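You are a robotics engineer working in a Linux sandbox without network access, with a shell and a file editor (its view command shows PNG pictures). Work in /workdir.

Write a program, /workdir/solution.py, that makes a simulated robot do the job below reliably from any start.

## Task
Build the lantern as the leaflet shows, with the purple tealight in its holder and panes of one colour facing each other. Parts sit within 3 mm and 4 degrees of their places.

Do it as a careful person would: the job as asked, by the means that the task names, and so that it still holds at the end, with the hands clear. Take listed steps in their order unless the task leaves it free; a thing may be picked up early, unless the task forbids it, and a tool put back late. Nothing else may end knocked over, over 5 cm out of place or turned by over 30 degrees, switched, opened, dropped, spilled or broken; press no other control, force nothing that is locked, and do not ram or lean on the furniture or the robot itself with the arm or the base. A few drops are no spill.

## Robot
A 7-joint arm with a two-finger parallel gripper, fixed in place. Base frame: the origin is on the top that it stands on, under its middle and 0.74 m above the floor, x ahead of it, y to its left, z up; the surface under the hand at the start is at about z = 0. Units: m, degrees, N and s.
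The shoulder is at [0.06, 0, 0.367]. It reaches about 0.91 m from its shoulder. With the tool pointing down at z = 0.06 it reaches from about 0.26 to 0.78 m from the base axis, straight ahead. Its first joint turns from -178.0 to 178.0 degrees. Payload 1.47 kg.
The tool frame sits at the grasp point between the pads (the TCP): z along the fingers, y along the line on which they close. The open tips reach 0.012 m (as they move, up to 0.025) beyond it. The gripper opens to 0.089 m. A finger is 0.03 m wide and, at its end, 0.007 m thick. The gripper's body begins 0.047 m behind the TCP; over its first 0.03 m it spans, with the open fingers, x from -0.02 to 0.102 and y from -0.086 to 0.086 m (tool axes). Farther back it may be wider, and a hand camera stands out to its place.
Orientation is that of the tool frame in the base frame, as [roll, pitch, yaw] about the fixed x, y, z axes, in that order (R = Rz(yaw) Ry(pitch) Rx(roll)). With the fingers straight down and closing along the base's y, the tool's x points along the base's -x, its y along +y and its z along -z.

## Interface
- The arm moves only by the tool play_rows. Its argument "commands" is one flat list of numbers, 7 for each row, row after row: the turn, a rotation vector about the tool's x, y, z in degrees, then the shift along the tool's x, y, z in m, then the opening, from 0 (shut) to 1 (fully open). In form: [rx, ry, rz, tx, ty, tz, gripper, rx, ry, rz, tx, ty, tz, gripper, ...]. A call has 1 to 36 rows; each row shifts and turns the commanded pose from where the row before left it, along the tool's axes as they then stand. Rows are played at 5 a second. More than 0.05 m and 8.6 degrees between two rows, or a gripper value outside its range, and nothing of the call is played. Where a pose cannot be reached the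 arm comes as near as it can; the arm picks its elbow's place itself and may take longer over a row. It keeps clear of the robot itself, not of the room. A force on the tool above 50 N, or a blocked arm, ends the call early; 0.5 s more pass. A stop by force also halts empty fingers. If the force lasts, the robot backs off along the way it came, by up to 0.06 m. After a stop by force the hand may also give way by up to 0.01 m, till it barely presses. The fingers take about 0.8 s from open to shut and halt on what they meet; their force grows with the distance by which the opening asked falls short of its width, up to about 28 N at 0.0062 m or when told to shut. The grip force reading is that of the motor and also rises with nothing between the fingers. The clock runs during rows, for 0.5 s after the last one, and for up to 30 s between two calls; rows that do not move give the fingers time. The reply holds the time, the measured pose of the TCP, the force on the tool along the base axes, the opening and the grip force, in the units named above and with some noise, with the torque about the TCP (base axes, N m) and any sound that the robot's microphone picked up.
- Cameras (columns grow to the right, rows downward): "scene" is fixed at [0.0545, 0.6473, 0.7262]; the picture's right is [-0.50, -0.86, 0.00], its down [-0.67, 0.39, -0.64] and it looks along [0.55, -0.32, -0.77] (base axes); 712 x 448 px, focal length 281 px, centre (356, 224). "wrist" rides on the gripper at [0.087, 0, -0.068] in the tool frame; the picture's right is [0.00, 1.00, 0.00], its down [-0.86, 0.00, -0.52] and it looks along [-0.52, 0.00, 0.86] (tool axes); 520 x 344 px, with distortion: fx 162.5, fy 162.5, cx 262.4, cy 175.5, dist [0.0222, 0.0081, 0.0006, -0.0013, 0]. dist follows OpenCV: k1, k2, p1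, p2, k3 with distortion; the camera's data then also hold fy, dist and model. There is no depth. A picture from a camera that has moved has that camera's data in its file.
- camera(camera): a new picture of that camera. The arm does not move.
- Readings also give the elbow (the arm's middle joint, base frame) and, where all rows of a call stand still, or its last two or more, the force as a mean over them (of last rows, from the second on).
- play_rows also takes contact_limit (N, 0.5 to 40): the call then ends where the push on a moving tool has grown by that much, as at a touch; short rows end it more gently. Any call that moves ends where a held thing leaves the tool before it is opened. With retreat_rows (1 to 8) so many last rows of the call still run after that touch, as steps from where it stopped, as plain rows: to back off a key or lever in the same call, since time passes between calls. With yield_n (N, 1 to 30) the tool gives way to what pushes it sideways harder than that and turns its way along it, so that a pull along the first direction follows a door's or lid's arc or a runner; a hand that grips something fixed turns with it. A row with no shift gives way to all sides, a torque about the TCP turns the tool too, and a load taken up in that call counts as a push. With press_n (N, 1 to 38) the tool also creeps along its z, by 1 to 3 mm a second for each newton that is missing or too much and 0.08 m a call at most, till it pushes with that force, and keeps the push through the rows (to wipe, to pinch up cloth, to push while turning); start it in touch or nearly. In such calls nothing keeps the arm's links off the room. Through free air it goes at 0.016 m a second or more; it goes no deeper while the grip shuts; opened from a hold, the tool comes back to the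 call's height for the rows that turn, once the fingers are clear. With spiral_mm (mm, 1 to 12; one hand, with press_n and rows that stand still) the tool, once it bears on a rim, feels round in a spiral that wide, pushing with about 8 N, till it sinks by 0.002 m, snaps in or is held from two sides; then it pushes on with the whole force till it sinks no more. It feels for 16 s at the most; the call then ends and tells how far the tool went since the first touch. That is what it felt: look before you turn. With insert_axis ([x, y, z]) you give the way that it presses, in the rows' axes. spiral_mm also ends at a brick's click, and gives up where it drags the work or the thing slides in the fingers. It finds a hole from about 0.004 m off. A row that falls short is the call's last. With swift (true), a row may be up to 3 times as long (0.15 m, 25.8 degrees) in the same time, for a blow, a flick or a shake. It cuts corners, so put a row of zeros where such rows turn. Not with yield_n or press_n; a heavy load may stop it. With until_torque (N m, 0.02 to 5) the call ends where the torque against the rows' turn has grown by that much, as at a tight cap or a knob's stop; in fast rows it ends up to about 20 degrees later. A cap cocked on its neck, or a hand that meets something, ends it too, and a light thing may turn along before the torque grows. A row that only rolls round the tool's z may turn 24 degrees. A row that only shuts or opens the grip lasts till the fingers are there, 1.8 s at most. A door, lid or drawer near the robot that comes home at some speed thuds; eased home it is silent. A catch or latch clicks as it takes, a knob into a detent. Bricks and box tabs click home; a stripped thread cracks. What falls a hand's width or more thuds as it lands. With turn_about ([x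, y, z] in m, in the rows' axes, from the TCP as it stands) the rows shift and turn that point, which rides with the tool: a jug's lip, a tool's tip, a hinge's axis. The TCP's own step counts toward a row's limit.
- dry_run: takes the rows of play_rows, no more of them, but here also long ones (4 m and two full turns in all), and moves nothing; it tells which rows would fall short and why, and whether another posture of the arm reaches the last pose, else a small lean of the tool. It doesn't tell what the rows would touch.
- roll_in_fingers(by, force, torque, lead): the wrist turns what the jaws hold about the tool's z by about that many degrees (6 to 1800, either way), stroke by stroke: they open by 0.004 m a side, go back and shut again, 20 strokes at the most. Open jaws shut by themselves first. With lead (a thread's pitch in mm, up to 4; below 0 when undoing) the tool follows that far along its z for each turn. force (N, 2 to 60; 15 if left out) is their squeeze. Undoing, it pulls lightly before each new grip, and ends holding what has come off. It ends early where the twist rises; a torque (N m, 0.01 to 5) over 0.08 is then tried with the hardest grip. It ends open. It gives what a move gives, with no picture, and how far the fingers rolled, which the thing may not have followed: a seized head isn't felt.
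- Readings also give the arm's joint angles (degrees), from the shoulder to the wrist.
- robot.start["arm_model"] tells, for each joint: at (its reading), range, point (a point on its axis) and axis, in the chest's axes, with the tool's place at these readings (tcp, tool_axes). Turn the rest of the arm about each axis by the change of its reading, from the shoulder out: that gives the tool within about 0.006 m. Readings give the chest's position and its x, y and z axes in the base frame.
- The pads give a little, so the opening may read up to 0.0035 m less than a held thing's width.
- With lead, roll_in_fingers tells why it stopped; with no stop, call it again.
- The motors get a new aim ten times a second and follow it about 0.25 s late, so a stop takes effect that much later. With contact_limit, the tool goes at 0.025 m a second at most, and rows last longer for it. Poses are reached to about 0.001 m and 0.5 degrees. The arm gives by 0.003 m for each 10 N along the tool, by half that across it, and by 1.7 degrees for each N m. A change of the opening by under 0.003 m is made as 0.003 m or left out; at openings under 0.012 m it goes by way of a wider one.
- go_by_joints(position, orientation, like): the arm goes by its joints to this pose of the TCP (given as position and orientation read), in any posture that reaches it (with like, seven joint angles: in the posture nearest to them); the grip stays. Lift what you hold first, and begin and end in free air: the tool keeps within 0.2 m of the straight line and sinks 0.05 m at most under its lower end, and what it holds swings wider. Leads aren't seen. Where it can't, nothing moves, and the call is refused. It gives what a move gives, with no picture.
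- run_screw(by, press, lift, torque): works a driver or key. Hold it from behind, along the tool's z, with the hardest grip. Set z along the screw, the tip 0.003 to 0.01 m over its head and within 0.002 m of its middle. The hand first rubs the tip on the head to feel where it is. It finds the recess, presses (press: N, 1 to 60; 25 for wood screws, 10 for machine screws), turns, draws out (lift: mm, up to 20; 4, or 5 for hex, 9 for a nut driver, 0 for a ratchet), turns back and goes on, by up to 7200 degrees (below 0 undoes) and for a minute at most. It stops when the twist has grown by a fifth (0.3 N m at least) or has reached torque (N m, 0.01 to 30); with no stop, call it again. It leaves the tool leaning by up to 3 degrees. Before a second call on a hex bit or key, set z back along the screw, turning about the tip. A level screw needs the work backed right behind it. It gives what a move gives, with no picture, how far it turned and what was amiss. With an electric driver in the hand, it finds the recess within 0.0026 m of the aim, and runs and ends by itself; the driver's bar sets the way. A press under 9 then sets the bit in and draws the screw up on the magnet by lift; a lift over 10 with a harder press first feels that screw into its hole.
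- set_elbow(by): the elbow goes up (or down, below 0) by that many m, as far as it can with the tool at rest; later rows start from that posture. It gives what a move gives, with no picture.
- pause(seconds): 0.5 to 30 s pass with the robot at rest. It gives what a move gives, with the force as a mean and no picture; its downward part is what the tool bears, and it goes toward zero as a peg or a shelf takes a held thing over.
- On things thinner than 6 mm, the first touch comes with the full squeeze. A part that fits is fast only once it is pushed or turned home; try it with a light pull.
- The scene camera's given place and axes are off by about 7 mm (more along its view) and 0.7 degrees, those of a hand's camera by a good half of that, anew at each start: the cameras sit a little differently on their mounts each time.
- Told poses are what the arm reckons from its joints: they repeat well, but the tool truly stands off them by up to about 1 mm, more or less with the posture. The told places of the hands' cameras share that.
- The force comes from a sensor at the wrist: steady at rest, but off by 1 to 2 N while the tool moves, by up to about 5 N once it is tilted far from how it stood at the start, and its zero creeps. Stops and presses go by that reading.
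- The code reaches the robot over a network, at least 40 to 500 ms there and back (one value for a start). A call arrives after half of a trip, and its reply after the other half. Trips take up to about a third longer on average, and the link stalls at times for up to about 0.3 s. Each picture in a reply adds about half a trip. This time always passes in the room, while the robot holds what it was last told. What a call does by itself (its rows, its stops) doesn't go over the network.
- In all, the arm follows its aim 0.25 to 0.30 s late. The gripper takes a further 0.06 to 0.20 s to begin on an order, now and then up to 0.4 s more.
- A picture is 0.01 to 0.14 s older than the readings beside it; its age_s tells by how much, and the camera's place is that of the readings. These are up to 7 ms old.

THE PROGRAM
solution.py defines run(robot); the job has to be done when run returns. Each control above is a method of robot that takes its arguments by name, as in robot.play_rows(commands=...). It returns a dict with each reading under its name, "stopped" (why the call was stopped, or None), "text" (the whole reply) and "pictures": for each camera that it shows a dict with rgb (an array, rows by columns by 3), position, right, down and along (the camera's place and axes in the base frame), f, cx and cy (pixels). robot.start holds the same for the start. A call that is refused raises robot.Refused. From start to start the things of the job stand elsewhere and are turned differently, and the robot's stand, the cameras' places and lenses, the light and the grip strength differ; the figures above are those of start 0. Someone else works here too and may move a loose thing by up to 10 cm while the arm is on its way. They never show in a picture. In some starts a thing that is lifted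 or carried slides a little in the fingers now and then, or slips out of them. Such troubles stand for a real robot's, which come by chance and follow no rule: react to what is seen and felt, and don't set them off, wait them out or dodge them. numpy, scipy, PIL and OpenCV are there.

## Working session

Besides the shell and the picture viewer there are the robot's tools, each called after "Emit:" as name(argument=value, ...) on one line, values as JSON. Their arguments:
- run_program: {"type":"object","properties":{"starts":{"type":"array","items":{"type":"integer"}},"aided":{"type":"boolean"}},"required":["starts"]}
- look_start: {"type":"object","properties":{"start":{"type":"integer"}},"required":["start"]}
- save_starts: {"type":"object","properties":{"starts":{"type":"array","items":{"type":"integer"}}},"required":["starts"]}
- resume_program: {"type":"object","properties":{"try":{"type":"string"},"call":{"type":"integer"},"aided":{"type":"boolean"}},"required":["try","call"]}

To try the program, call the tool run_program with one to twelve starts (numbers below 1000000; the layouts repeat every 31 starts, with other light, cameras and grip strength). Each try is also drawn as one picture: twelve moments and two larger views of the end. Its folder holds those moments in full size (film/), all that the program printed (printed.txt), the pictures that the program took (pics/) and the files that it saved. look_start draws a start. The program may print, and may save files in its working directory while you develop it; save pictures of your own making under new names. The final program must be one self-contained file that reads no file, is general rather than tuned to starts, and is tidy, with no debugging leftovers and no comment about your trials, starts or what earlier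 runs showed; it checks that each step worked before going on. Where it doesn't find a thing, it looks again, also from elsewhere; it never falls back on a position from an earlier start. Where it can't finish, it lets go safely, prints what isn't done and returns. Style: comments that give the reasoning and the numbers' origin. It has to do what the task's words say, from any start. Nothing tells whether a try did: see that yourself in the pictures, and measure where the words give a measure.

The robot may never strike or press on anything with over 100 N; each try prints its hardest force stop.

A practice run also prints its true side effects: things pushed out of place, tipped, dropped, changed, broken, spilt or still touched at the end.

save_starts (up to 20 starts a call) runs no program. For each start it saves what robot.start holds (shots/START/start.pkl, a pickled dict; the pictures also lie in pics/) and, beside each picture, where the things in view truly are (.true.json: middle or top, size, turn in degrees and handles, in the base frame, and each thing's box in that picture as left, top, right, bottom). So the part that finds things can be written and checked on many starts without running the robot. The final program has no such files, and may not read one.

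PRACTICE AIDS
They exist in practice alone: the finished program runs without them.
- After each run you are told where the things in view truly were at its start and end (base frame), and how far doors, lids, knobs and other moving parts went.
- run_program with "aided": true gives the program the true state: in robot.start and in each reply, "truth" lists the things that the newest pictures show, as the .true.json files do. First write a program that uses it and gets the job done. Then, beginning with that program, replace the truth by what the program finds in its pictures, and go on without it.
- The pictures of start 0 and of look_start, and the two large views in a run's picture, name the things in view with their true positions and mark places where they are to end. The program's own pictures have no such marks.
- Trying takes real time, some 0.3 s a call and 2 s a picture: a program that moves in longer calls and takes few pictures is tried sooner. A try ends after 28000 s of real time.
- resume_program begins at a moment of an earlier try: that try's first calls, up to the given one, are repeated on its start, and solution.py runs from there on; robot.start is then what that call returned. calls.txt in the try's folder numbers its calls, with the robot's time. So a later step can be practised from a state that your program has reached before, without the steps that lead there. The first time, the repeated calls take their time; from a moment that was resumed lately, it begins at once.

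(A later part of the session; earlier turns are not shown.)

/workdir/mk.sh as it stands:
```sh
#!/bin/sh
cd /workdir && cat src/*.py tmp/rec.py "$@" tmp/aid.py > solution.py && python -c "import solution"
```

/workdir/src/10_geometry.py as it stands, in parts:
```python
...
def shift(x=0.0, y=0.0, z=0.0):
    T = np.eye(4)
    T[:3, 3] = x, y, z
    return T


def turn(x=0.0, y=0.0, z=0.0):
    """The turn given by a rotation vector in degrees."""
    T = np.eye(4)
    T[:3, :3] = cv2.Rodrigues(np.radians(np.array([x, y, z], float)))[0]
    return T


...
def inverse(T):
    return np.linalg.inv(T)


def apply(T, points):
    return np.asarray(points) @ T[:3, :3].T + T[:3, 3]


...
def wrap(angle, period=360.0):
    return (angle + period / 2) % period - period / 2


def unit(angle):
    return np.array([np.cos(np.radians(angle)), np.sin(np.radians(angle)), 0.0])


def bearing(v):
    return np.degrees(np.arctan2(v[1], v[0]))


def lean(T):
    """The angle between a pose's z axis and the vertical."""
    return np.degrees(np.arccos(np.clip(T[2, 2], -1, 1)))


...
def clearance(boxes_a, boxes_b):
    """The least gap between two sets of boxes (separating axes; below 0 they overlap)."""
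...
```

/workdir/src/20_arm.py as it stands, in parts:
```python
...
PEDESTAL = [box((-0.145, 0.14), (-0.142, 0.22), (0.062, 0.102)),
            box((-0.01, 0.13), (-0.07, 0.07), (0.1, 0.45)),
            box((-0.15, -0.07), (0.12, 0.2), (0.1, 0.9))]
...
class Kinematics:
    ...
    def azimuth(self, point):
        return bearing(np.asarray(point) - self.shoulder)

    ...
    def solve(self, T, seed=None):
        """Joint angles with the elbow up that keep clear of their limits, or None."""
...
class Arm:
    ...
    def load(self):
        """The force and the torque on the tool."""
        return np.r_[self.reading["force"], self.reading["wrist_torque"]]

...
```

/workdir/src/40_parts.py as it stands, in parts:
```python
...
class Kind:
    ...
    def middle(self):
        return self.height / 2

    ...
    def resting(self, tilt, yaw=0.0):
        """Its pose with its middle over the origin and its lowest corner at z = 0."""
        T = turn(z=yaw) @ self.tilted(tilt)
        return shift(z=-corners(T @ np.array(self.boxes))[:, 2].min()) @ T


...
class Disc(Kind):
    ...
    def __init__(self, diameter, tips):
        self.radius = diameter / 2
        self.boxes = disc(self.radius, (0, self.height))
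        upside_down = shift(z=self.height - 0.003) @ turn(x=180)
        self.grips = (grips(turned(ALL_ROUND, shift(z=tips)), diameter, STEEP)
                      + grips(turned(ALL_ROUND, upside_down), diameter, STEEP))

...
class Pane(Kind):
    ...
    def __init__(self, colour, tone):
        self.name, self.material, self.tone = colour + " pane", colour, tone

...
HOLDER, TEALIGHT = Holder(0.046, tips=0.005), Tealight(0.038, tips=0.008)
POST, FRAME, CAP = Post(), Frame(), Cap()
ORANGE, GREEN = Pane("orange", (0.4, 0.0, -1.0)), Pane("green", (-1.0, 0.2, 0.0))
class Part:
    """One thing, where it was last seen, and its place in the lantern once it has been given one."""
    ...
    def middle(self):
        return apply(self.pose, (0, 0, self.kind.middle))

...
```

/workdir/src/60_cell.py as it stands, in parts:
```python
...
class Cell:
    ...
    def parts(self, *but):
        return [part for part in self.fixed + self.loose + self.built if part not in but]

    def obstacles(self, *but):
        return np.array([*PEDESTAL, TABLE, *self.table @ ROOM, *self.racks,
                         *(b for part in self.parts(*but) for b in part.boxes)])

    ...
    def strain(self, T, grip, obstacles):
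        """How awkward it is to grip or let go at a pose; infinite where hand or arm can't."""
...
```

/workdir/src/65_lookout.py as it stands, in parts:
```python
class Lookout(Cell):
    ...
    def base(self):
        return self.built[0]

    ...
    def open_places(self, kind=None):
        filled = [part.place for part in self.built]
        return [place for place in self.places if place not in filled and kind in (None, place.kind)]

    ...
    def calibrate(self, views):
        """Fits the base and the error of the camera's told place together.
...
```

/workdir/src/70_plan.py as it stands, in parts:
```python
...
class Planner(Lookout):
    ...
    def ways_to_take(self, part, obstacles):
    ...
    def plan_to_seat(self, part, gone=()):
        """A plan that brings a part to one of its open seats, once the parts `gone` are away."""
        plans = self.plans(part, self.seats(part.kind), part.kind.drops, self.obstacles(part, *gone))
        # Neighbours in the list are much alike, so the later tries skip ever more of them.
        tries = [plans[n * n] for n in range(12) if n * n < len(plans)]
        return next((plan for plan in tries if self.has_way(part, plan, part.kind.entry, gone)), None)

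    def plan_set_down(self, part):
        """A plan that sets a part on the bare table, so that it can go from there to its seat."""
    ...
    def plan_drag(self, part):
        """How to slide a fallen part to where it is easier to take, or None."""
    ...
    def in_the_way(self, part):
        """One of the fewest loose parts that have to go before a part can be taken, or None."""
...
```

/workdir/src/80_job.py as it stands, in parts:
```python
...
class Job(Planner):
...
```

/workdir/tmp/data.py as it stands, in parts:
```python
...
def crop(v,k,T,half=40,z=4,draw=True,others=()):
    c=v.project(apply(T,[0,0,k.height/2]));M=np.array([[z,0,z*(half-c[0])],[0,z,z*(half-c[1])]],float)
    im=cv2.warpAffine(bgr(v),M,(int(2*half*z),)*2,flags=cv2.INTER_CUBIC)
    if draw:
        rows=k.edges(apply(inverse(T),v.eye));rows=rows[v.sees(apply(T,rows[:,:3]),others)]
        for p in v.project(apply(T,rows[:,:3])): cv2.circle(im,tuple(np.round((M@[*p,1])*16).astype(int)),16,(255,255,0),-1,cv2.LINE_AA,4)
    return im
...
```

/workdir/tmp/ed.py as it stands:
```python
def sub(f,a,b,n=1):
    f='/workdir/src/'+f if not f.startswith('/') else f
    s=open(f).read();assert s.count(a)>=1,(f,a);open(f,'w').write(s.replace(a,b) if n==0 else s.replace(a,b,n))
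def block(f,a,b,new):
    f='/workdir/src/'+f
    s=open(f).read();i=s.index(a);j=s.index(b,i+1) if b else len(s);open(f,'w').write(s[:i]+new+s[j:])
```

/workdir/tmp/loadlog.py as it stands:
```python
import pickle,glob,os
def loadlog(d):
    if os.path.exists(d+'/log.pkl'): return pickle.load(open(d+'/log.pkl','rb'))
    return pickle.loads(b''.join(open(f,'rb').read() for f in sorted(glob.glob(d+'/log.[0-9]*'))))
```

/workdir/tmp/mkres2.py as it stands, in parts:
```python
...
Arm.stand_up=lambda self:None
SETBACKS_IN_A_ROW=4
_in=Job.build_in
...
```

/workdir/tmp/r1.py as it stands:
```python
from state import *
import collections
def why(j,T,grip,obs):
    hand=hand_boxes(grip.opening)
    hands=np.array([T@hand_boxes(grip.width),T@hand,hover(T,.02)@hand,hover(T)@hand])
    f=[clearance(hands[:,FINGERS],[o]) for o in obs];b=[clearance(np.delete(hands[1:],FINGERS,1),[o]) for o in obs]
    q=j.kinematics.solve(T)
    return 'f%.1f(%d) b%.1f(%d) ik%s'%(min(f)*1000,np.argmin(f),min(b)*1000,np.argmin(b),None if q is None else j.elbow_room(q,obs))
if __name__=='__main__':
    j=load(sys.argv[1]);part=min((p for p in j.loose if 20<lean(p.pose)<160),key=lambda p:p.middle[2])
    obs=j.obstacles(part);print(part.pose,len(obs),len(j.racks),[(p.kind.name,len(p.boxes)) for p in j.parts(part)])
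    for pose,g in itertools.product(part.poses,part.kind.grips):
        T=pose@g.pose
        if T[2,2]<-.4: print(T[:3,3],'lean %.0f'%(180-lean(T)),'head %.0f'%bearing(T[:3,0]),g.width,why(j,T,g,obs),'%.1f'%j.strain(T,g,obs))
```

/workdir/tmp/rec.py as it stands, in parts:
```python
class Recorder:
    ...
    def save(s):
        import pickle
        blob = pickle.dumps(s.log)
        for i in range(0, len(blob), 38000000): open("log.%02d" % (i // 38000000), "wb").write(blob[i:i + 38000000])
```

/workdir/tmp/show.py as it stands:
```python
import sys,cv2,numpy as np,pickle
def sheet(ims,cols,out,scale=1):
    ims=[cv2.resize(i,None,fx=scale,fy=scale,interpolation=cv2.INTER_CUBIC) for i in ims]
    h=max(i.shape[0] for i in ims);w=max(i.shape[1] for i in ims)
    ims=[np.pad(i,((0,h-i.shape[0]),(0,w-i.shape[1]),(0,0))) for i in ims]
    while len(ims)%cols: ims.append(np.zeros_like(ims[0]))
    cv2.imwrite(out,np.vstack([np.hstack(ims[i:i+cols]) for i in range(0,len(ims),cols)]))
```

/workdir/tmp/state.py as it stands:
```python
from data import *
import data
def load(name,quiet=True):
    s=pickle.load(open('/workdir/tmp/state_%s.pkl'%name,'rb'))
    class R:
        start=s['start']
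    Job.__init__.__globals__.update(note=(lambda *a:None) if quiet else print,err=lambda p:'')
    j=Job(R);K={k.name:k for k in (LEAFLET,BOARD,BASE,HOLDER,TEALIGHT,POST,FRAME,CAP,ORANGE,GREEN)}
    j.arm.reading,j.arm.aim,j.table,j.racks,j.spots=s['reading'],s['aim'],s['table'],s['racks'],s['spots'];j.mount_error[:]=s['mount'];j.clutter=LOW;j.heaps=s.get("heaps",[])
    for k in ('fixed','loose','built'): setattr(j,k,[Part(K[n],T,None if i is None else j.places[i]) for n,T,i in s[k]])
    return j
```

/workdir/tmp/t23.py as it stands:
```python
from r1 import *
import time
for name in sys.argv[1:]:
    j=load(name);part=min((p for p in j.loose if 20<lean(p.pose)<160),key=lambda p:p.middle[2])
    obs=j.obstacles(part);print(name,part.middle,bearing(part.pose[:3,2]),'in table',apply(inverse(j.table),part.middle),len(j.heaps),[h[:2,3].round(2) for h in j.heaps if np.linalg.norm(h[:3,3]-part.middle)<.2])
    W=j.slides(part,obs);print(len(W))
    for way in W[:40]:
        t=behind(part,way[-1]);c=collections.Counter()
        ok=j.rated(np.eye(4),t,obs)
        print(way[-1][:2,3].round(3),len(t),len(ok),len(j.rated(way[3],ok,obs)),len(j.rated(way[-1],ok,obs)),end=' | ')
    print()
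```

View /workdir/tmp/v.png

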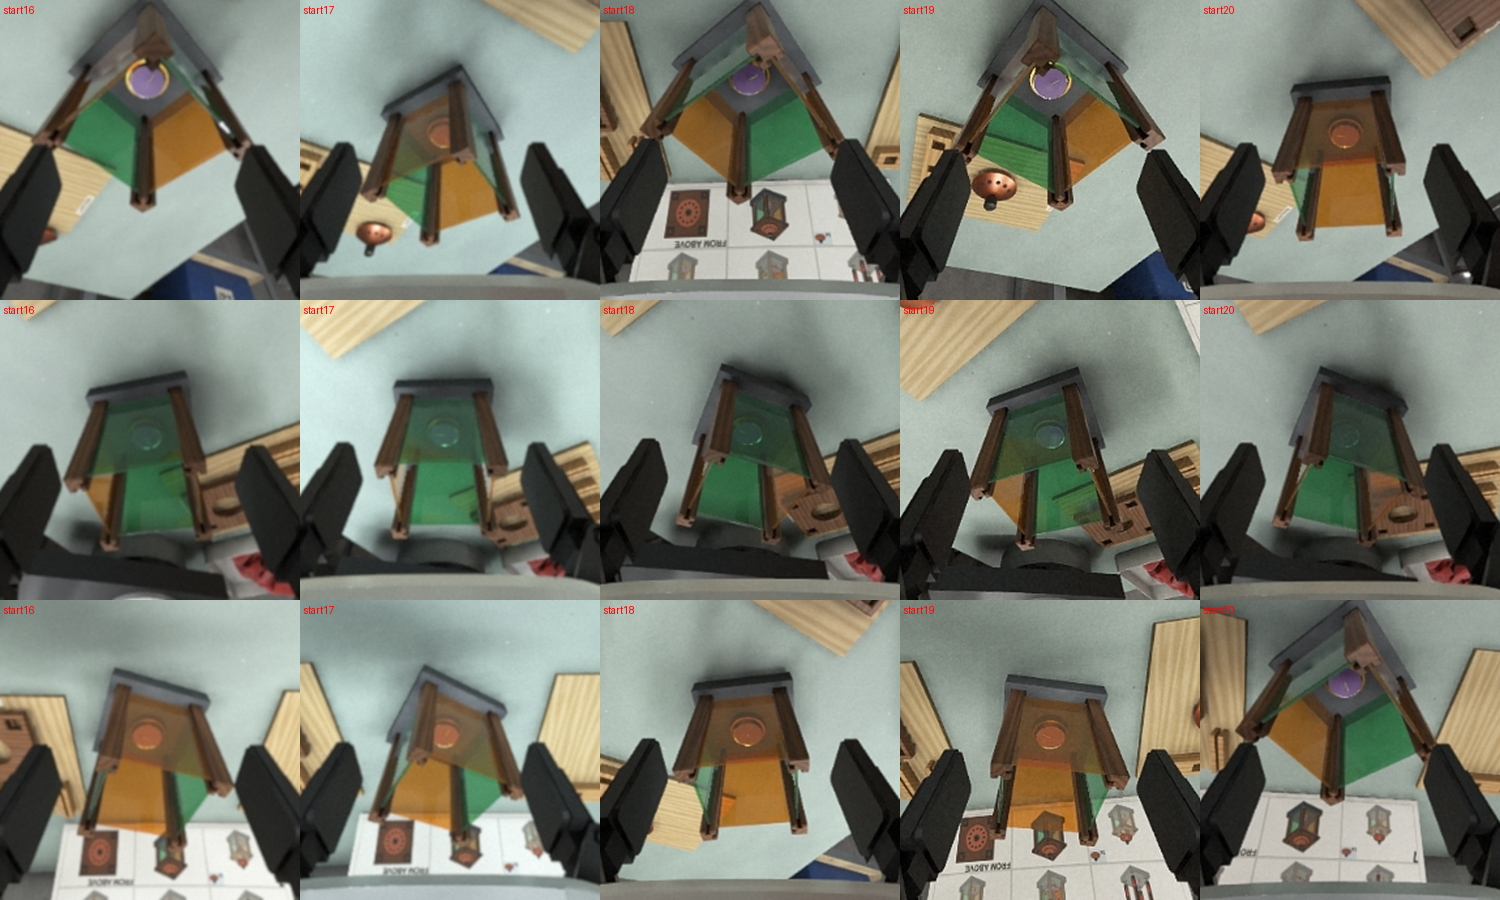

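Emit:
run_program(starts=[21,22,23,24,25], aided=false)

```text
start 21: the program ran to its end; ended at 1135 s after 601 calls; force stops 0; side effects: none; picture: runs/044_start21/film.png
truly, at the start (base frame, m): lantern base middle [0.325, 0.294, 0.013], turned -129.0 degrees; corner post middle [0.387, 0.621, 0.076], turned 90.0 degrees; orange pane middle [0.392, 0.104, 0.062], turned -1.0 degrees; corner post middle [0.387, 0.567, 0.076], turned -180.0 degrees; green pane middle [0.391, -0.004, 0.062], turned -1.0 degrees; corner post middle [0.387, 0.513, 0.076], turned 90.0 degrees; orange pane middle [0.391, 0.05, 0.062], turned -1.0 degrees; corner post middle [0.387, 0.459, 0.076], turned -180.0 degrees; green pane middle [0.39, -0.058, 0.062], turned -1.0 degrees; candle holder middle [0.221, 0.463, 0.016], turned -172.0 degrees; purple tealight middle [0.276, 0.555, 0.017], turned 16.0 degrees; top frame middle [0.267, 0.022, 0.022], turned -91.0 degrees; chimney cap middle [0.24, 0.657, 0.03], turned 129.0 degrees; lantern leaflet middle [0.569, 0.232, 0.133], turned -91.0 degrees; post board middle [0.295, 0.54, 0.013], turned -90.0 degrees; pane board middle [0.319, 0.022, 0.014], turned -91.0 degrees
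truly, at the end (base frame, m): lantern base middle [0.325, 0.294, 0.013], turned -129.0 degrees; corner post middle [0.26, 0.287, 0.075], turned -39.0 degrees; corner post middle [0.318, 0.358, 0.075], turned -129.0 degrees; corner post middle [0.332, 0.229, 0.075], turned 51.0 degrees; orange pane middle [0.289, 0.323, 0.079], turned 51.0 degrees; corner post middle [0.389, 0.3, 0.075], turned 141.0 degrees; top frame middle [0.325, 0.294, 0.137], turned -39.0 degrees; chimney cap middle [0.326, 0.293, 0.158], turned 83.0 degrees; post board middle [0.295, 0.54, 0.013], turned -90.0 degrees; lantern leaflet middle [0.569, 0.232, 0.133], turned -91.0 degrees; pane board middle [0.319, 0.022, 0.014], turned -90.0 degrees
The lantern is built.

start 22: the program ran to its end; ended at 1034 s after 661 calls; force stops 0; side effects: none; picture: runs/044_start22/film.png
truly, at the start (base frame, m): lantern base middle [0.409, -0.002, 0.013], turned -26.0 degrees; corner post middle [0.713, 0.165, 0.076], turned 45.0 degrees; orange pane middle [0.331, -0.192, 0.062], turned -49.0 degrees; corner post middle [0.675, 0.127, 0.076], turned 135.0 degrees; green pane middle [0.249, -0.263, 0.062], turned -49.0 degrees; corner post middle [0.636, 0.089, 0.076], turned 45.0 degrees; orange pane middle [0.29, -0.227, 0.062], turned -49.0 degrees; corner post middle [0.598, 0.051, 0.076], turned 135.0 degrees; green pane middle [0.208, -0.298, 0.062], turned -49.0 degrees; candle holder middle [0.688, 0.25, 0.013], turned 50.0 degrees; purple tealight middle [0.484, 0.192, 0.017], turned 117.0 degrees; top frame middle [0.188, -0.152, 0.022], turned -139.0 degrees; chimney cap middle [0.61, 0.189, 0.032], turned 160.0 degrees; pane board middle [0.221, -0.192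, 0.014], turned -139.0 degrees; lantern leaflet middle [0.595, -0.184, 0.133], turned -136.0 degrees; red t-shirt middle [0.079, -0.372, 0.027], its own corners (two of the hem, then the upper outer ends) [[0.007, -0.408, 0.005], [0.062, -0.245, 0.006], [0.143, -0.345, 0.005], [0.074, -0.396, 0.005]], the middle of its top edge [0.146, -0.345, 0.006], 19% lying open
truly, at the end (base frame, m): lantern base middle [0.409, -0.002, 0.013], turned -26.0 degrees; corner post middle [0.388, 0.059, 0.075], turned -116.0 degrees; orange pane middle [0.39, -0.044, 0.079], turned -26.0 degrees; corner post middle [0.47, 0.019, 0.075], turned 154.0 degrees; green pane middle [0.368, 0.017, 0.079], turned 64.0 degrees; corner post middle [0.348, -0.023, 0.075], turned -26.0 degrees; orange pane middle [0.43, 0.039, 0.079], turned -26.0 degrees; corner post middle [0.431, -0.064, 0.075], turned 64.0 degrees; top frame middle [0.409, -0.003, 0.137], turned 154.0 degrees; chimney cap middle [0.409, -0.002, 0.158], turned 149.0 degrees; lantern leaflet middle [0.595, -0.184, 0.133], turned -136.0 degrees; pane board middle [0.222, -0.191, 0.014], turned -139.0 degrees
Setback: the holder is no longer seen where it was.
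The lantern is built.

start 23: the program ran to its end; ended at 1201 s after 603 calls; force stops 0; side effects: none; picture: runs/044_start23/film.png
truly, at the start (base frame, m): lantern base middle [0.396, 0.099, 0.013], turned -71.0 degrees; corner post middle [0.783, 0.236, 0.076], turned 45.0 degrees; orange pane middle [0.397, -0.1, 0.062], turned -46.0 degrees; corner post middle [0.745, 0.198, 0.076], turned 135.0 degrees; green pane middle [0.32, -0.176, 0.062], turned -46.0 degrees; corner post middle [0.707, 0.16, 0.076], turned 45.0 degrees; orange pane middle [0.358, -0.138, 0.062], turned -46.0 degrees; corner post middle [0.669, 0.122, 0.076], turned 135.0 degrees; green pane middle [0.281, -0.213, 0.062], turned -46.0 degrees; candle holder middle [0.595, 0.236, 0.016], turned 18.0 degrees; purple tealight middle [0.756, 0.286, 0.017], turned 177.0 degrees; top frame middle [0.251, -0.069, 0.022], turned -136.0 degrees; chimney cap middle [0.662, 0.366, 0.032], turned -102.0 degrees; lantern leaflet middle [0.711, -0.095, 0.133], turned -138.0 degrees; pane board middle [0.288, -0.106, 0.014], turned -136.0 degrees; red t-shirt middle [0.15, -0.302, 0.027], its own corners (two of the hem, then the upper outer ends) [[0.078, -0.338, 0.005], [0.132, -0.174, 0.006], [0.214, -0.274, 0.005], [0.145, -0.326, 0.005]], the middle of its top edge [0.217, -0.274, 0.006], 19% lying open
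truly, at the end (base frame, m): lantern base middle [0.396, 0.099, 0.013], turned -71.0 degrees; corner post middle [0.774, 0.11, 0.008], turned -41.0 degrees; orange pane middle [0.397, -0.1, 0.062], turned -46.0 degrees; corner post middle [0.425, 0.158, 0.075], turned -160.0 degrees; green pane middle [0.32, -0.176, 0.062], turned -46.0 degrees; corner post middle [0.368, 0.04, 0.075], turned 19.0 degrees; orange pane middle [0.358, -0.138, 0.062], turned -46.0 degrees; corner post middle [0.454, 0.071, 0.075], turned 109.0 degrees; green pane middle [0.281, -0.213, 0.062], turned -46.0 degrees; candle holder middle [0.396, 0.1, 0.029], turned 4.0 degrees; purple tealight middle [0.396, 0.1, 0.036], turned -148.0 degrees; top frame middle [0.251, -0.069, 0.022], turned -136.0 degrees; chimney cap middle [0.662, 0.366, 0.032], turned -102.0 degrees; lantern leaflet middle [0.711, -0.095, 0.133], turned -138.0 degrees; post board middle [0.661, 0.244, 0.013], turned -135.0 degrees
Setback: the arm stopped on its way (stopped in row 7: the held thing left the tool; the commanded pose is now the measured one).
Setback: there is no way to bring the post to its place.
Setback: there is no way to bring the post to its place.
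Setback: there is no way to bring the post to its place.
Setback: there is no way to bring the post to its place.
Setback: there is no way to bring the post to its place.
Setback: there is no way to bring the post to its place.
Setback: there is no way to bring the post to its place.
Setback: there is no way to bring the post to its place.
Not done; still to go in: post, orange pane, orange pane, green pane, green pane, top frame, cap.

start 24: the program ran to its end; ended at 1507 s after 843 calls; force stops 0; side effects: none; picture: runs/044_start24/film.png
truly, at the start (base frame, m): lantern base middle [0.279, -0.355, 0.013], turned -168.0 degrees; corner post middle [0.618, -0.393, 0.076], turned -1.0 degrees; orange pane middle [0.103, -0.347, 0.062], turned -97.0 degrees; corner post middle [0.564, -0.392, 0.076], turned 89.0 degrees; green pane middle [-0.004, -0.333, 0.062], turned -97.0 degrees; corner post middle [0.51, -0.391, 0.076], turned -1.0 degrees; orange pane middle [0.049, -0.34, 0.062], turned -97.0 degrees; corner post middle [0.456, -0.389, 0.076], turned 89.0 degrees; green pane middle [-0.058, -0.326, 0.062], turned -97.0 degrees; candle holder middle [0.51, -0.234, 0.016], turned -90.0 degrees; purple tealight middle [0.421, -0.335, 0.014], turned -92.0 degrees; top frame middle [0.037, -0.214, 0.022], turned 173.0 degrees; chimney cap middle [0.665, -0.276, 0.028], turned 16.0 degrees; post board middle [0.539, -0.299, 0.013], turned 179.0 degrees
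truly, at the end (base frame, m): lantern base middle [0.279, -0.355, 0.013], turned -168.0 degrees; corner post middle [0.315, -0.3, 0.075], turned -168.0 degrees; corner post middle [0.333, -0.391, 0.075], turned 101.0 degrees; corner post middle [0.225, -0.319, 0.075], turned -78.0 degrees; orange pane middle [0.235, -0.365, 0.079], turned -78.0 degrees; corner post middle [0.244, -0.409, 0.075], turned 12.0 degrees; green pane middle [0.288, -0.399, 0.079], turned 12.0 degrees; top frame middle [0.279, -0.355, 0.137], turned 102.0 degrees; chimney cap middle [0.28, -0.355, 0.158], turned -49.0 degrees; lantern leaflet middle [0.251, -0.568, 0.133], turned -180.0 degrees; pane board middle [0.031, -0.265, 0.014], turned 173.0 degrees
Setback: the post is not seen in its place.
Setback: one orange pane was not found.
Setback: one orange pane was not found.
Setback: one orange pane was not found.
Setback: one orange pane was not found.
Setback: one orange pane was not found.
Setback: one orange pane was not found.
Setback: one orange pane was not found.
Setback: one orange pane was not found.
Setback: one orange pane was not found.
Not done; still to go in: orange pane, orange pane, green pane, green pane.

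start 25: the program ran to its end; ended at 1169 s after 696 calls; force stops 0; side effects: none; picture: runs/044_start25/film.png
truly, at the start (base frame, m): lantern base middle [0.32, 0.037, 0.013], turned -143.0 degrees; corner post middle [0.713, 0.165, 0.076], turned 45.0 degrees; orange pane middle [0.345, -0.205, 0.062], turned -47.0 degrees; corner post middle [0.675, 0.127, 0.076], turned 135.0 degrees; green pane middle [0.266, -0.278, 0.062], turned -47.0 degrees; corner post middle [0.636, 0.089, 0.076], turned 45.0 degrees; orange pane middle [0.306, -0.242, 0.062], turned -47.0 degrees; corner post middle [0.598, 0.051, 0.076], turned 135.0 degrees; green pane middle [0.226, -0.315, 0.062], turned -47.0 degrees; candle holder middle [0.536, 0.232, 0.016], turned -137.0 degrees; purple tealight middle [0.774, 0.151, 0.012], turned -91.0 degrees; top frame middle [0.201, -0.17, 0.022], turned -137.0 degrees; chimney cap middle [0.585, 0.149, 0.032], turned -35.0 degrees; post board middle [0.59, 0.173, 0.013], turned -135.0 degrees; lantern leaflet middle [0.586, -0.215, 0.133], turned -133.0 degrees
truly, at the end (base frame, m): lantern base middle [0.32, 0.037, 0.013], turned -143.0 degrees; corner post middle [0.311, -0.028, 0.075], turned 37.0 degrees; corner post middle [0.256, 0.046, 0.075], turned -53.0 degrees; corner post middle [0.33, 0.102, 0.075], turned -143.0 degrees; orange pane middle [0.293, 0.074, 0.079], turned 37.0 degrees; corner post middle [0.385, 0.028, 0.075], turned 127.0 degrees; top frame middle [0.321, 0.037, 0.137], turned -53.0 degrees; chimney cap middle [0.321, 0.038, 0.158], turned -42.0 degrees; post board middle [0.59, 0.173, 0.013], turned -135.0 degrees
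The lantern is built.
```

```bash
cd /workdir && python - <<'E'
from PIL import Image
import glob
a=Image.open('runs/044_start23/film.png').crop((0,600,1280,1000))
W=Image.new('RGB',(1280,400+282));W.paste(a,(0,0))
P=sorted(glob.glob('runs/044_start23/pics/*_wrist.png'),key=lambda p:int(p.split('/')[-1].split('_')[0]))[-3:]
for i,p in enumerate(P): W.paste(Image.open(p).resize((426,282)),(426*i,400))
W.save('tmp/v.png')
E
ls runs/044_start23; cat runs/044_start23/pics/$(ls runs/044_start23/pics | grep json | tail -1) | cut -c1-600 | tr -d ' \n'; grep -c camera runs/044_start23/calls.txt; awk '{printf "%s", ($4=="camera"?"c":($4=="play_rows"?".":"j")); if (NR%50==0) print " "NR}' runs/044_start23/calls.txt
```

```text
calls.txt
film
film.png
pics
printed.txt
solution.py
{"position":[0.5914,0.0805,0.1915],"right":[0.5931,0.8052,0.004],"down":[0.6879,-0.5092,0.5172],"along":[0.4184,-0.304,-0.8559],"f":162.5,"cx":262.4,"cy":175.5,"fy":162.5,"dist":[0.0222,0.0081,0.0006,-0.0013,0],"model":"radial","age_s":0.032}166
..jcjcjcjcjjcjcjcjcjjjcjcjcjcjjcjcjjc.j.c.......jj 50
jjj.c............j.cjcjc.jjj.cjjc..jj.c....jjjjjjj 100
jj.c..........jj..cjcjcjjc.jcj.c..j.c......jjjjj.c 150
........j..cjcjcjjjc.jcj.c..j.c.......jjjjjjjj.c.. 200
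..............j..cjcjcjjjcjc.j.c..j.c...........jj 250
jjjjj.c................j..cjcjcjjjcjc..j.c........ 300
.....jj.cjcjcjcjjcjcjcjcjjcjjcjcjjjcjcjjc.jjcjcjcj 350
jcjcjcjjcjc.j.c.jjj.cjcjjcjc.jjcjcjcjcjjcjcjcjcjjj 400
cjcjcjjjcjcjjc.jjcjcjcjjcjcjcjcjjcjjcjcjjjcjcjjcjc 450
.jjcjcjcjcjjcjcjcjjcjc.j.c.jjj.cjcjjcjc.jjcjcjcjcj 500
jcjcjcjcjjjcjcjcjjjcjcjjcjc.jjcjcjcjcjjcjcjcjcjjcj 550
jcjcjjjcjcjjcjc.jjcjcjcjcjjcjcjcjjcjc.j.c.jjj.cjcj 600
jcj
```

View /workdir/tmp/v.png

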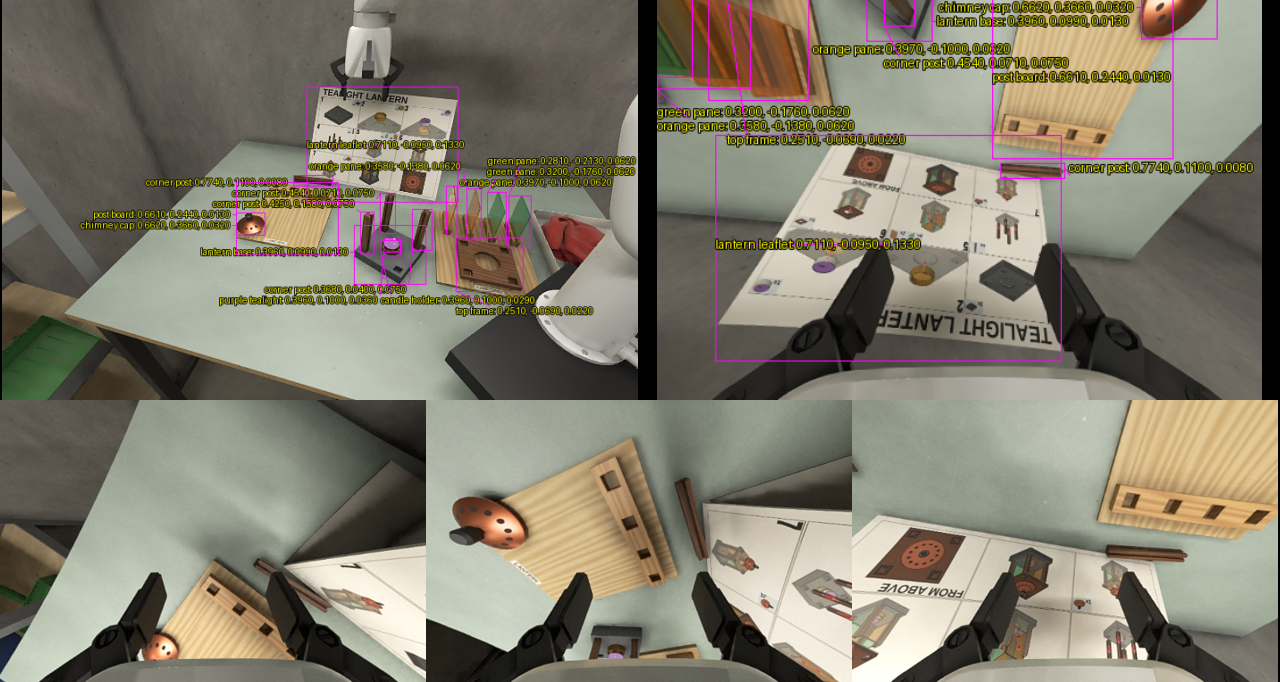

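Emit:
save_starts(starts=[23])

```text
shots/23: start.pkl, pics/000_scene.true.json, pics/000_wrist.true.json
```

```bash
cd /workdir/tmp && export OMP_NUM_THREADS=1 && sed -n 306,310p ../runs/044_start23/calls.txt && grep -n "class Leaflet" -A22 ../src/40_parts.py | cut -d- -f2- ; grep -n "^class Post" -A22 ../src/40_parts.py | cut -d- -f2-; sed -n 5,48p ../src/40_parts.py
```

```text
306 499.4 s go_by_joints
307 501.8 s go_by_joints
308 504.2 s play_rows
309 504.4 s camera
310 507.1 s go_by_joints
98:class Leaflet(Kind):
    """A card that faces its own -y and leans back on a stand."""
    name, height, material, tone = "leaflet", 0.265, "paper", (1.0, 0, 0)
    boxes = [shift(y=-0.07) @ turn(x=-28) @ box((-0.21, 0.21), (0, 0.006), (0, 0.3))]
    footing = box((-0.21, 0.21), (-0.06, 0.125), (0, 0.012))
    yaws, levels, spread = range(-130, -49, 4), (0,), (0.02, 0.02, 0.0005, 0.1, 0.1, 6)

    def edges(self, eye):
        return outline_edges(self.boxes[0], eye, 0.015)


class Board(Kind):
    name, count, height, material, tone = "board", 2, 0.009, "pine", (1.0, 0, -1.0)
    boxes = [box((-0.11, 0.11), (-0.13, 0.13), (0, 0.009))]
    yaws, levels, spread = range(0, 180, 5), (0,), (0.02, 0.02, 0.0002, 0.05, 0.05, 5)

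    def edges(self, eye):
        return outline_edges(self.boxes[0], eye, 0.012)


class Base(Kind):
    name, height, material, tone = "base", 0.026, "slate", DARK
    boxes = [box((-0.063, 0.063), (-0.063, 0.063), (0.004, 0.026))]     # it stands on 4 mm feet
196:class Post(Kind):
    """Its grooves face its own -x and -y."""
    name, count, height, material, tone = "post", 4, 0.13, "walnut", DARK
    entry, slack, push = 0.016, 0.008, 9    # it takes some force to slide down the socket's chamfer
    boxes = [box((-0.008, 0.008), (-0.008, 0.008), (0, 0.13))]
    footing = box((-0.016, 0.016), (-0.016, 0.016), (-0.01, 0.015))
    racked, play, proof = 0.011, (0.0001, 0.0001, 0.0001, 1, 1, 0.3), 0.5
    flip, stands = shift(z=0.13) @ turn(*180 * unit(45)), (0, 90)
    tilts, yaws = range(0, 91, 15), range(0, 360, 8)
    # From above; the same with the pads' edges only, where it leans on another post; and crosswise.
    grips = [grip for x, cost in ((0, 0), (0.011, 6), (-0.011, 6))
             for grip in grips(turned(QUARTERS, shift(x, 0, 0.1)), 0.016, SLIGHT, cost=cost)] + [
        grip for z, cost in ((0.105, 2), (0.12, 4), (0.085, 4), (0.065, 5))
        for grip in grips(crosswise(turned(QUARTERS, shift(z=z) @ turn(y=90)), 0.006),
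                          0.016, STEEP, cost=cost)]
    grips = fitting(boxes, grips)

    def edges(self, eye):
        return outline_edges(self.boxes[0], eye, 0.003)


class Pane(Kind):
    """Taken by its faces, or by its long edges where it has fallen flat."""
DARK = (-1.0, -1.0, -1.0)
CORNER = 0.046          # the posts stand this far from the lantern's middle, both ways
QUARTERS = (0, 90, 180, 270)
ALL_ROUND = range(0, 360, 15)
SLIGHT = (0, 10, -10, 20, -20, 30, -30)
STEEP = (*SLIGHT, 40, 50, 60)       # the other way, the camera meets the table at 35 degrees

# The tool's pose in a part's frame, what the jaws close on, their gap going in, and a cost.
Grip = namedtuple("Grip", "pose width opening cost")


def grips(places, width, pitches, spare=0.010, cost=0.0):
    """Grips with the jaws along y of each place, and the fingers' lowest corner level with it.

    The more the hand is pitched, the nearer that corner comes to the place, so that the pads
    cover the part as far down as they do with an upright hand.
    """
    found = []
    for place, pitch in itertools.product(places, pitches):
        corner = np.copysign(FINGER_WIDTH / 2, pitch)
        aside = corner * max(0.0, 1 - abs(pitch) / 45) ** 2
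        pose = place @ shift(x=-aside) @ hand_down(0, pitch) @ shift(corner, 0, -fingertip(width))
        found.append(Grip(pose, width, min(FULL_GAP, width + 2 * spare), cost + abs(pitch) / 10))
    return found


def turned(angles, pose=np.eye(4)):
    return [turn(z=angle) @ pose for angle in angles]


def crosswise(faces, depth):
    """Places `depth` behind the middle plane of a lying part, for a hand that faces either way."""
    return [face @ way for face in faces for way in turned((0, 180), shift(z=-depth))]


def fitting(boxes, choices):
    """The grips with which a part stays 3 mm clear of the hand's body and its inner links."""
    def palm(gap):
        return [*hand_boxes(gap)[8:], box((-0.018, 0.018), (-0.05, 0.05), (-0.06, fingertip(gap) - 0.048))]

    return [grip for grip in choices if clearance(boxes, grip.pose @ palm(grip.opening)) > 0.003]


def outline_edges(body, eye, spacing):
```

```bash
cd /workdir/tmp && export OMP_NUM_THREADS=1 && cat > mkstate.py <<'E'
"""mkstate.py start t name base_x base_y yaw 'post x y;...' : a state for mkres2 from true places"""
from data import *
st,t,name=sys.argv[1],float(sys.argv[2]),sys.argv[3];x,y,yaw=map(float,sys.argv[4:7])
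class R: start=pickle.load(open('/workdir/shots/%s/start.pkl'%st,'rb'))
Job.__init__.__globals__.update(note=lambda *a:None,err=lambda p:'')
j=Job(R);B=shift(x,y)@turn(z=yaw);built=[('base',B,None)]
for item in sys.argv[7].split(';'):
    k,px,py=item.rsplit(' ',2)
    i=min((i for i,p in enumerate(j.places) if p.kind.name==k),key=lambda i:np.hypot(*((B@j.places[i].pose)[:2,3]-(float(px),float(py)))))
    built.append((k,B@j.places[i].pose,i))
pickle.dump(dict(start=R.start,reading=dict(t=t),table=j.table,mount=np.zeros(6),built=built),open('state_%s.pkl'%name,'wb'));print([(k,i) for k,_,i in built])
E
python mkstate.py 23 504.2 s23 0.396 0.099 -71 'holder 0 0;tealight 0 0;post .425 .158;post .368 .04;post .454 .071' && python mkres2.py s23 && sed -i 's/SETBACKS_IN_A_ROW=4/SETBACKS_IN_A_ROW=1/' resume.py && cat >> calib.py <<'E'
_lb=Job.locate_base
def locate_base(self,volume):
    if not self.mount_error.any(): self.calibrate(volume.views)
    _lb(self,volume)
Job.locate_base=locate_base
E
cd .. && ./mk.sh tmp/resume.py tmp/calib.py; wc -l tmp/calib.py
```

```text
[('base', None), ('holder', 0), ('tealight', 1), ('post', 3), ('post', 5), ('post', 2)]
5 tmp/calib.py
```

Emit:
resume_program(try="044_start23", call=308, aided=true)

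```text
start 23: the program ran to its end; ended at 592 s after 40 calls; force stops 0; side effects: none; picture: runs/046_start23/film.png
truly, at the start (base frame, m): lantern base middle [0.396, 0.099, 0.013], turned -71.0 degrees; corner post middle [0.783, 0.236, 0.076], turned 45.0 degrees; orange pane middle [0.397, -0.1, 0.062], turned -46.0 degrees; corner post middle [0.745, 0.198, 0.076], turned 135.0 degrees; green pane middle [0.32, -0.176, 0.062], turned -46.0 degrees; corner post middle [0.707, 0.16, 0.076], turned 45.0 degrees; orange pane middle [0.358, -0.138, 0.062], turned -46.0 degrees; corner post middle [0.669, 0.122, 0.076], turned 135.0 degrees; green pane middle [0.281, -0.213, 0.062], turned -46.0 degrees; candle holder middle [0.595, 0.236, 0.016], turned 18.0 degrees; purple tealight middle [0.756, 0.286, 0.017], turned 177.0 degrees; top frame middle [0.251, -0.069, 0.022], turned -136.0 degrees; chimney cap middle [0.662, 0.366, 0.032], turned -102.0 degrees; lantern leaflet middle [0.711, -0.095, 0.133], turned -138.0 degrees; pane board middle [0.288, -0.106, 0.014], turned -136.0 degrees; red t-shirt middle [0.15, -0.302, 0.027], its own corners (two of the hem, then the upper outer ends) [[0.078, -0.338, 0.005], [0.132, -0.174, 0.006], [0.214, -0.274, 0.005], [0.145, -0.326, 0.005]], the middle of its top edge [0.217, -0.274, 0.006], 19% lying open
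truly, at the end (base frame, m): lantern base middle [0.396, 0.099, 0.013], turned -71.0 degrees; corner post middle [0.774, 0.11, 0.008], turned -41.0 degrees; orange pane middle [0.397, -0.1, 0.062], turned -46.0 degrees; corner post middle [0.425, 0.158, 0.075], turned -160.0 degrees; green pane middle [0.32, -0.176, 0.062], turned -46.0 degrees; corner post middle [0.368, 0.04, 0.075], turned 19.0 degrees; orange pane middle [0.358, -0.138, 0.062], turned -46.0 degrees; corner post middle [0.454, 0.071, 0.075], turned 109.0 degrees; green pane middle [0.281, -0.213, 0.062], turned -46.0 degrees; candle holder middle [0.396, 0.1, 0.029], turned 4.0 degrees; purple tealight middle [0.396, 0.1, 0.036], turned -148.0 degrees; top frame middle [0.251, -0.069, 0.022], turned -136.0 degrees; chimney cap middle [0.662, 0.366, 0.032], turned -102.0 degrees; post board middle [0.661, 0.244, 0.013], turned -135.0 degrees; lantern leaflet middle [0.711, -0.095, 0.133], turned -138.0 degrees
Setback: there is no way to bring the post to its place.
Not done; still to go in: post, orange pane, orange pane, green pane, green pane, top frame, cap.
```

```bash
cd /workdir/tmp && export OMP_NUM_THREADS=1 && grep -v "found [octg]" ../runs/046_start23/notes.txt | cut -c1-130 | uniq && timeout 300 python replay.py 046_start23 37 >/dev/null; cat > t26.py <<'E'
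from r1 import *
j=load(sys.argv[1]);part=min((p for p in j.loose if 20<lean(p.pose)<160),key=lambda p:p.middle[2])
obs=j.obstacles(part);print(part.middle,bearing(part.pose[:3,2]),len(obs),len(j.racks),[(p.kind.name,len(p.boxes)) for p in j.parts(part)][:3], 'in leaflet',apply(inverse(j.fixed[0].pose)@part.pose,[(0,0,0),(0,0,.13)]))
C=collections.Counter()
for pose,g in itertools.product(part.poses,part.kind.grips):
    T=pose@g.pose
    if T[2,2]<-.4 and j.kinematics.solve(T) is not None:
        w=why(j,T,g,obs)
        if 'b-' not in w: print((T[:3,3]*1000).round(),'lean %.0f'%(180-lean(T)),'head %.0f'%bearing(T[:3,0]),w,'%.1f'%j.strain(T,g,obs))
print(len(j.ways_to_take(part,obs)))
E
python t26.py 046_start23_37 | head -40; python t23.py 046_start23_37 | cut -c1-900
```

```text
20 calibrated [1.3 -0.4 -3.2] [-0.4 -0.2 0.2] 0.97 <0 0 0 L0/0 y0.2>
20 found base 0.43/<0 0 0 L0/0 y0.2>
20   lantern moved [0.0 -0.0 -0.0] 0.02 0.97 <0 0 0 L0/0 y0.2>
20 found fixed 0.11/<-17 19 4 L0/0 y-0.4> 0.51/<1 1 -8 L0/0 y-0.0> 0.32/<0 -1 -9 L0/0 y0.3>
20 found post 0.4409908 <0 0 1 L90/90>
28   lantern moved [-0.3 0.0 0.2] -0.11 0.95 <0 0 0 L0/0 y0.1>
28   sits post 0.71 [0.2 0.6 130.0] <0 0 0 L0/0 y179.1>
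28   sits post 0.62 [-0.3 -1.6 130.0] <0 1 0 L1/0 y-179.9>
28   sits post 0.65 [-1.0 0.7 130.0] <1 0 0 L1/0 y-179.9>
34 measured post 0.74 <-1 -5 -9 L83/90> 2
34   usual 0.73 <0 -2 0 L90/90>
34   grooves 0.00 <0 -2 0 L90/90>
37   grooves 0.04 <0 -2 0 L90/90>
39   grooves 0.14 <0 -2 0 L90/90>
39   plans 0
39 SETBACK there is no way to bring the post to its place
40 cpu 44.16
[0.77 0.11 0.01] -131.20911037633428 47 4 [('leaflet', 1), ('board', 1), ('board', 1)] in leaflet [[-0.25 -0.09  0.  ]
 [-0.12 -0.08  0.  ]]
0
046_start23_37 [0.77 0.11 0.01] -131.20911037633428 in table [0.19 0.22 0.01] 70 [array([0.9 , 0.11]), array([0.9 , 0.18]), array([0.97, 0.12])]
10
[0.01 0.03] 80 0 0 0 | [-0.03 -0.01] 80 0 0 0 | [-0.03  0.01] 80 0 0 0 | [-0.01  0.03] 80 0 0 0 | [-0.02  0.02] 80 0 0 0 | [0.02 0.02] 80 1 1 1 | [-0.06 -0.02] 80 0 0 0 | [0.04 0.04] 80 1 1 1 | [0.06 0.07] 80 1 1 1 | [0.09 0.1 ] 80 1 1 1 | 
```

```bash
cd /workdir/tmp && cat reg.py | cut -c1-260; ls state_L* 2>/dev/null | tr '\n' ' '; grep -n "^class Part" -A42 ../src/40_parts.py | cut -d- -f2- | grep -A8 "def poses"
```

```text
from state import *
import time
out={}
for n in range(int(sys.argv[2]),16,2):
    j=load('L%d'%n);s=''
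    while j.open_places():
        kind=j.open_places()[0].kind
        parts=sorted((p for p in j.loose if type(p.kind) is type(kind)),key=lambda p:np.linalg.norm(p.middle-j.base.middle))
        for part in parts:
            plan=j.plan_to_seat(part)
            if plan: break
        if plan:
            place=min(j.open_places(part.kind),key=lambda pl:distance(j.base.pose@pl.pose,plan.target))
            T=plan.pose@plan.grip.pose;s+=' %s%.0f/%.0f'%(part.kind.name[0],plan.grip.cost,bearing(T[:3,0]))
        else:
            part=parts[0];place=j.open_places(part.kind)[0];s+=' %s:%s'%(part.kind.name,'DOWN' if j.plan_set_down(part) else 'NONE')
        j.loose.remove(part);j.built.append(Part(part.kind,j.base.pose@place.pose,place))
    print(n,s,file=open('reg_%s_%s.txt'%(sys.argv[1],sys.argv[2]),'a'))
state_L0.pkl state_L1.pkl state_L10.pkl state_L11.pkl state_L12.pkl state_L13.pkl state_L14.pkl state_L15.pkl state_L2.pkl state_L3.pkl state_L4.pkl state_L5.pkl state_L6.pkl state_L7.pkl state_L8.pkl state_L9.pkl     def poses(self):
        """Its pose, and the one end over end if that leaves it the same."""
        return [self.pose] if self.kind.flip is None else [self.pose, self.pose @ self.kind.flip]

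    def level(self):
        """Lays it exactly on the table or a board, if it is seen to lie there within 2.5 mm."""
        axis = np.argmax(np.abs(self.pose[2, :3]))
        tilt = np.degrees(np.cross(self.pose[:3, axis] * np.sign(self.pose[2, axis]), (0, 0, 1)))
        flat = shift(*self.middle) @ turn(*tilt) @ shift(*-self.middle)
```

```bash
cd /workdir/tmp && cat > mc.py <<'E'
"""mc.py kind tag i0 i1 step | list : can a part that fell at random be brought to its seat?"""
from state import *
import time
def rest(j,part,xy,yaw):
    kind=part.kind;obs=j.obstacles(part);best=None
    for tilt in (range(-20,21,2) if kind.flip is not None else (0,)):
        P=shift(*xy)@turn(z=yaw)@turn(x=tilt)@kind.resting(90 if kind.flip is not None else 0,0)
        lo,hi=-.002,.05
        if clearance(shift(z=hi)@P@kind.boxes,obs)<0: continue
        for _ in range(8):
            m=(lo+hi)/2
            if clearance(shift(z=m)@P@kind.boxes,obs)<0: lo=m
            else: hi=m
        if best is None or hi<best[0]-1e-4: best=hi,shift(z=hi)@P
    if best is None or clearance(best[1]@kind.boxes,j.fixed[0].boxes+j.fixed[0].footing+PEDESTAL)<.001 or best[0]>.03: return None
    return best[1]
def case(name,i):
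    rng=np.random.default_rng(i);j=load('L%d'%(i%16))
    j.fixed[0].pose=j.fixed[0].pose@shift(rng.uniform(-.03,.03))
    K=dict(post=POST,pane=GREEN,holder=HOLDER,tealight=TEALIGHT,cap=CAP,frame=FRAME)[name]
    mine=[p for p in j.loose if type(p.kind) is type(K)];part=mine[rng.integers(len(mine))]
    while True:
        place=j.open_places()[0]
        c=[(p,pl) for pl in j.open_places() if type(pl.kind) is type(place.kind) for p in j.loose if p.kind is pl.kind and p is not part]
        if not c: break
        p,pl=c[rng.integers(len(c))];j.loose.remove(p);j.built.append(Part(p.kind,j.base.pose@pl.pose,pl))
    home=part.middle.copy()
    while True:
        at=home+(rng.random()<.5)*rng.random()*(j.base.middle-home);a=rng.uniform(0,360)
        P=rest(j,part,(at+rng.uniform(.05,.12)*unit(a))[:2],a+90+rng.normal()*45)
        if P is not None and abs(apply(inverse(j.table),P[:3,3])[1])<.56: break
    part.pose=P@turn(z=90*rng.integers(4)*(K is POST))
    return j,part
def solve(j,part):
    s=''
    for n in range(5):
        if j.plan_to_seat(part): return s+'seat'
        if j.plan_set_down(part): return s+'down'
        d=j.plan_drag(part)
        if not d:
            o=j.in_the_way(part)
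            return s+('clear' if o else 'NONE')
        s+='push ';j.missed.append(d.pose);P=d.step@part.pose
        Q=rest(j,part,apply(P,(0,0,part.kind.middle))[:2],bearing(P[:3,2])+90);part.pose=P if Q is None else Q
    return s+'NONE'
if __name__=='__main__':
    name,tag=sys.argv[1:3]
    for i in (range(*map(int,sys.argv[3:6])) if len(sys.argv)>4 else map(int,sys.argv[3].split(','))):
        j,part=case(name,i);m=part.middle.copy();t=time.time();r=np.linalg.norm((m-j.kinematics.shoulder)[:2])
        info='r%.2f z%.0f ang%.0f leaf%.0f lant%.0f'%(r,m[2]*1000,wrap(bearing(part.pose[:3,2])-j.kinematics.azimuth(m),180),1000*clearance(part.boxes,j.fixed[0].boxes),1000*clearance(part.boxes,j.base.boxes))
        print(i,solve(j,part),info,'%.0fs'%(time.time()-t),file=open('mc_%s_%s.txt'%(name,tag),'a'))
E
export OMP_NUM_THREADS=1; rm -f mc_post_a.txt; (timeout 560 python mc.py post a 0 200 2 & timeout 560 python mc.py post a 1 200 2; wait); wc -l mc_post_a.txt; sed 's/^[0-9]* //; s/ r0.*//' mc_post_a.txt | sort | uniq -c; grep NONE mc_post_a.txt
```

```text
200 mc_post_a.txt
      8 NONE
    106 down
      1 push NONE
      1 push down
      3 push seat
     81 seat
42 NONE r0.85 z13 ang-38 leaf30 lant30 26s
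49 NONE r0.78 z8 ang-81 leaf30 lant30 37s
48 push NONE r0.72 z13 ang-85 leaf20 lant30 45s
107 NONE r0.91 z8 ang-51 leaf30 lant30 26s
106 NONE r0.51 z26 ang-31 leaf30 lant0 3s
126 NONE r0.73 z26 ang70 leaf26 lant30 11s
155 NONE r0.90 z8 ang-21 leaf30 lant30 18s
142 NONE r0.86 z8 ang-44 leaf30 lant30 23s
192 NONE r0.40 z36 ang59 leaf30 lant0 3s
```

```bash
cd /workdir/tmp && python - <<'E'
from ed import *
f='/workdir/tmp/mc.py'
sub(f,"j=load('L%d'%(i%16))\n","j=load('L%d'%(i%16 if i<1000 else (10,14,12,10)[i//2%4]))\n")
sub(f,"    K=dict(","    if i>=1000: j.fixed[0].pose[:2,3]=np.array([.694,-.076])-rng.uniform(0,.08)*unit(45)[:2]\n    K=dict(")
sub(f,"    while True:\n        place=","    if i>=1000: part=sorted(mine,key=lambda p:-np.linalg.norm(p.middle))[rng.integers(2)%len(mine)]\n    while True:\n        place=")
sub(f,"(rng.random()<.5)","(rng.random()<.5 and i<1000)")
E
export OMP_NUM_THREADS=1; rm -f mc_post_b.txt; (timeout 560 python mc.py post b 1000 1080 2 & timeout 560 python mc.py post b 1001 1080 2; wait); wc -l mc_post_b.txt; sed 's/^[0-9]* //; s/ r0.*//' mc_post_b.txt | sort | uniq -c; grep NONE mc_post_b.txt
```

```text
80 mc_post_b.txt
     22 NONE
     28 down
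      2 push down
      4 push seat
     24 seat
1001 NONE r0.82 z15 ang45 leaf30 lant30 21s
1008 NONE r0.83 z8 ang-78 leaf30 lant30 34s
1011 NONE r0.93 z8 ang-10 leaf30 lant30 22s
1026 NONE r0.89 z8 ang20 leaf30 lant30 22s
1019 NONE r0.90 z8 ang13 leaf30 lant30 23s
1034 NONE r0.88 z8 ang3 leaf30 lant30 20s
1027 NONE r0.81 z8 ang-75 leaf30 lant30 20s
1038 NONE r0.85 z8 ang-63 leaf30 lant30 23s
1050 NONE r0.75 z17 ang74 leaf30 lant30 9s
1052 NONE r0.79 z8 ang86 leaf30 lant30 37s
1035 NONE r0.79 z13 ang90 leaf30 lant30 40s
1056 NONE r0.75 z17 ang87 leaf30 lant30 17s
1039 NONE r0.79 z27 ang66 leaf30 lant30 31s
1058 NONE r0.79 z17 ang-69 leaf30 lant30 37s
1043 NONE r0.84 z8 ang59 leaf30 lant30 22s
1074 NONE r0.80 z14 ang73 leaf30 lant30 34s
1078 NONE r0.87 z8 ang56 leaf30 lant30 22s
1049 NONE r0.79 z13 ang-67 leaf30 lant30 30s
1051 NONE r0.87 z8 ang-81 leaf30 lant30 18s
1059 NONE r0.90 z8 ang2 leaf30 lant30 22s
1063 NONE r0.87 z8 ang89 leaf30 lant30 25s
1071 NONE r0.83 z8 ang45 leaf30 lant30 19s
```

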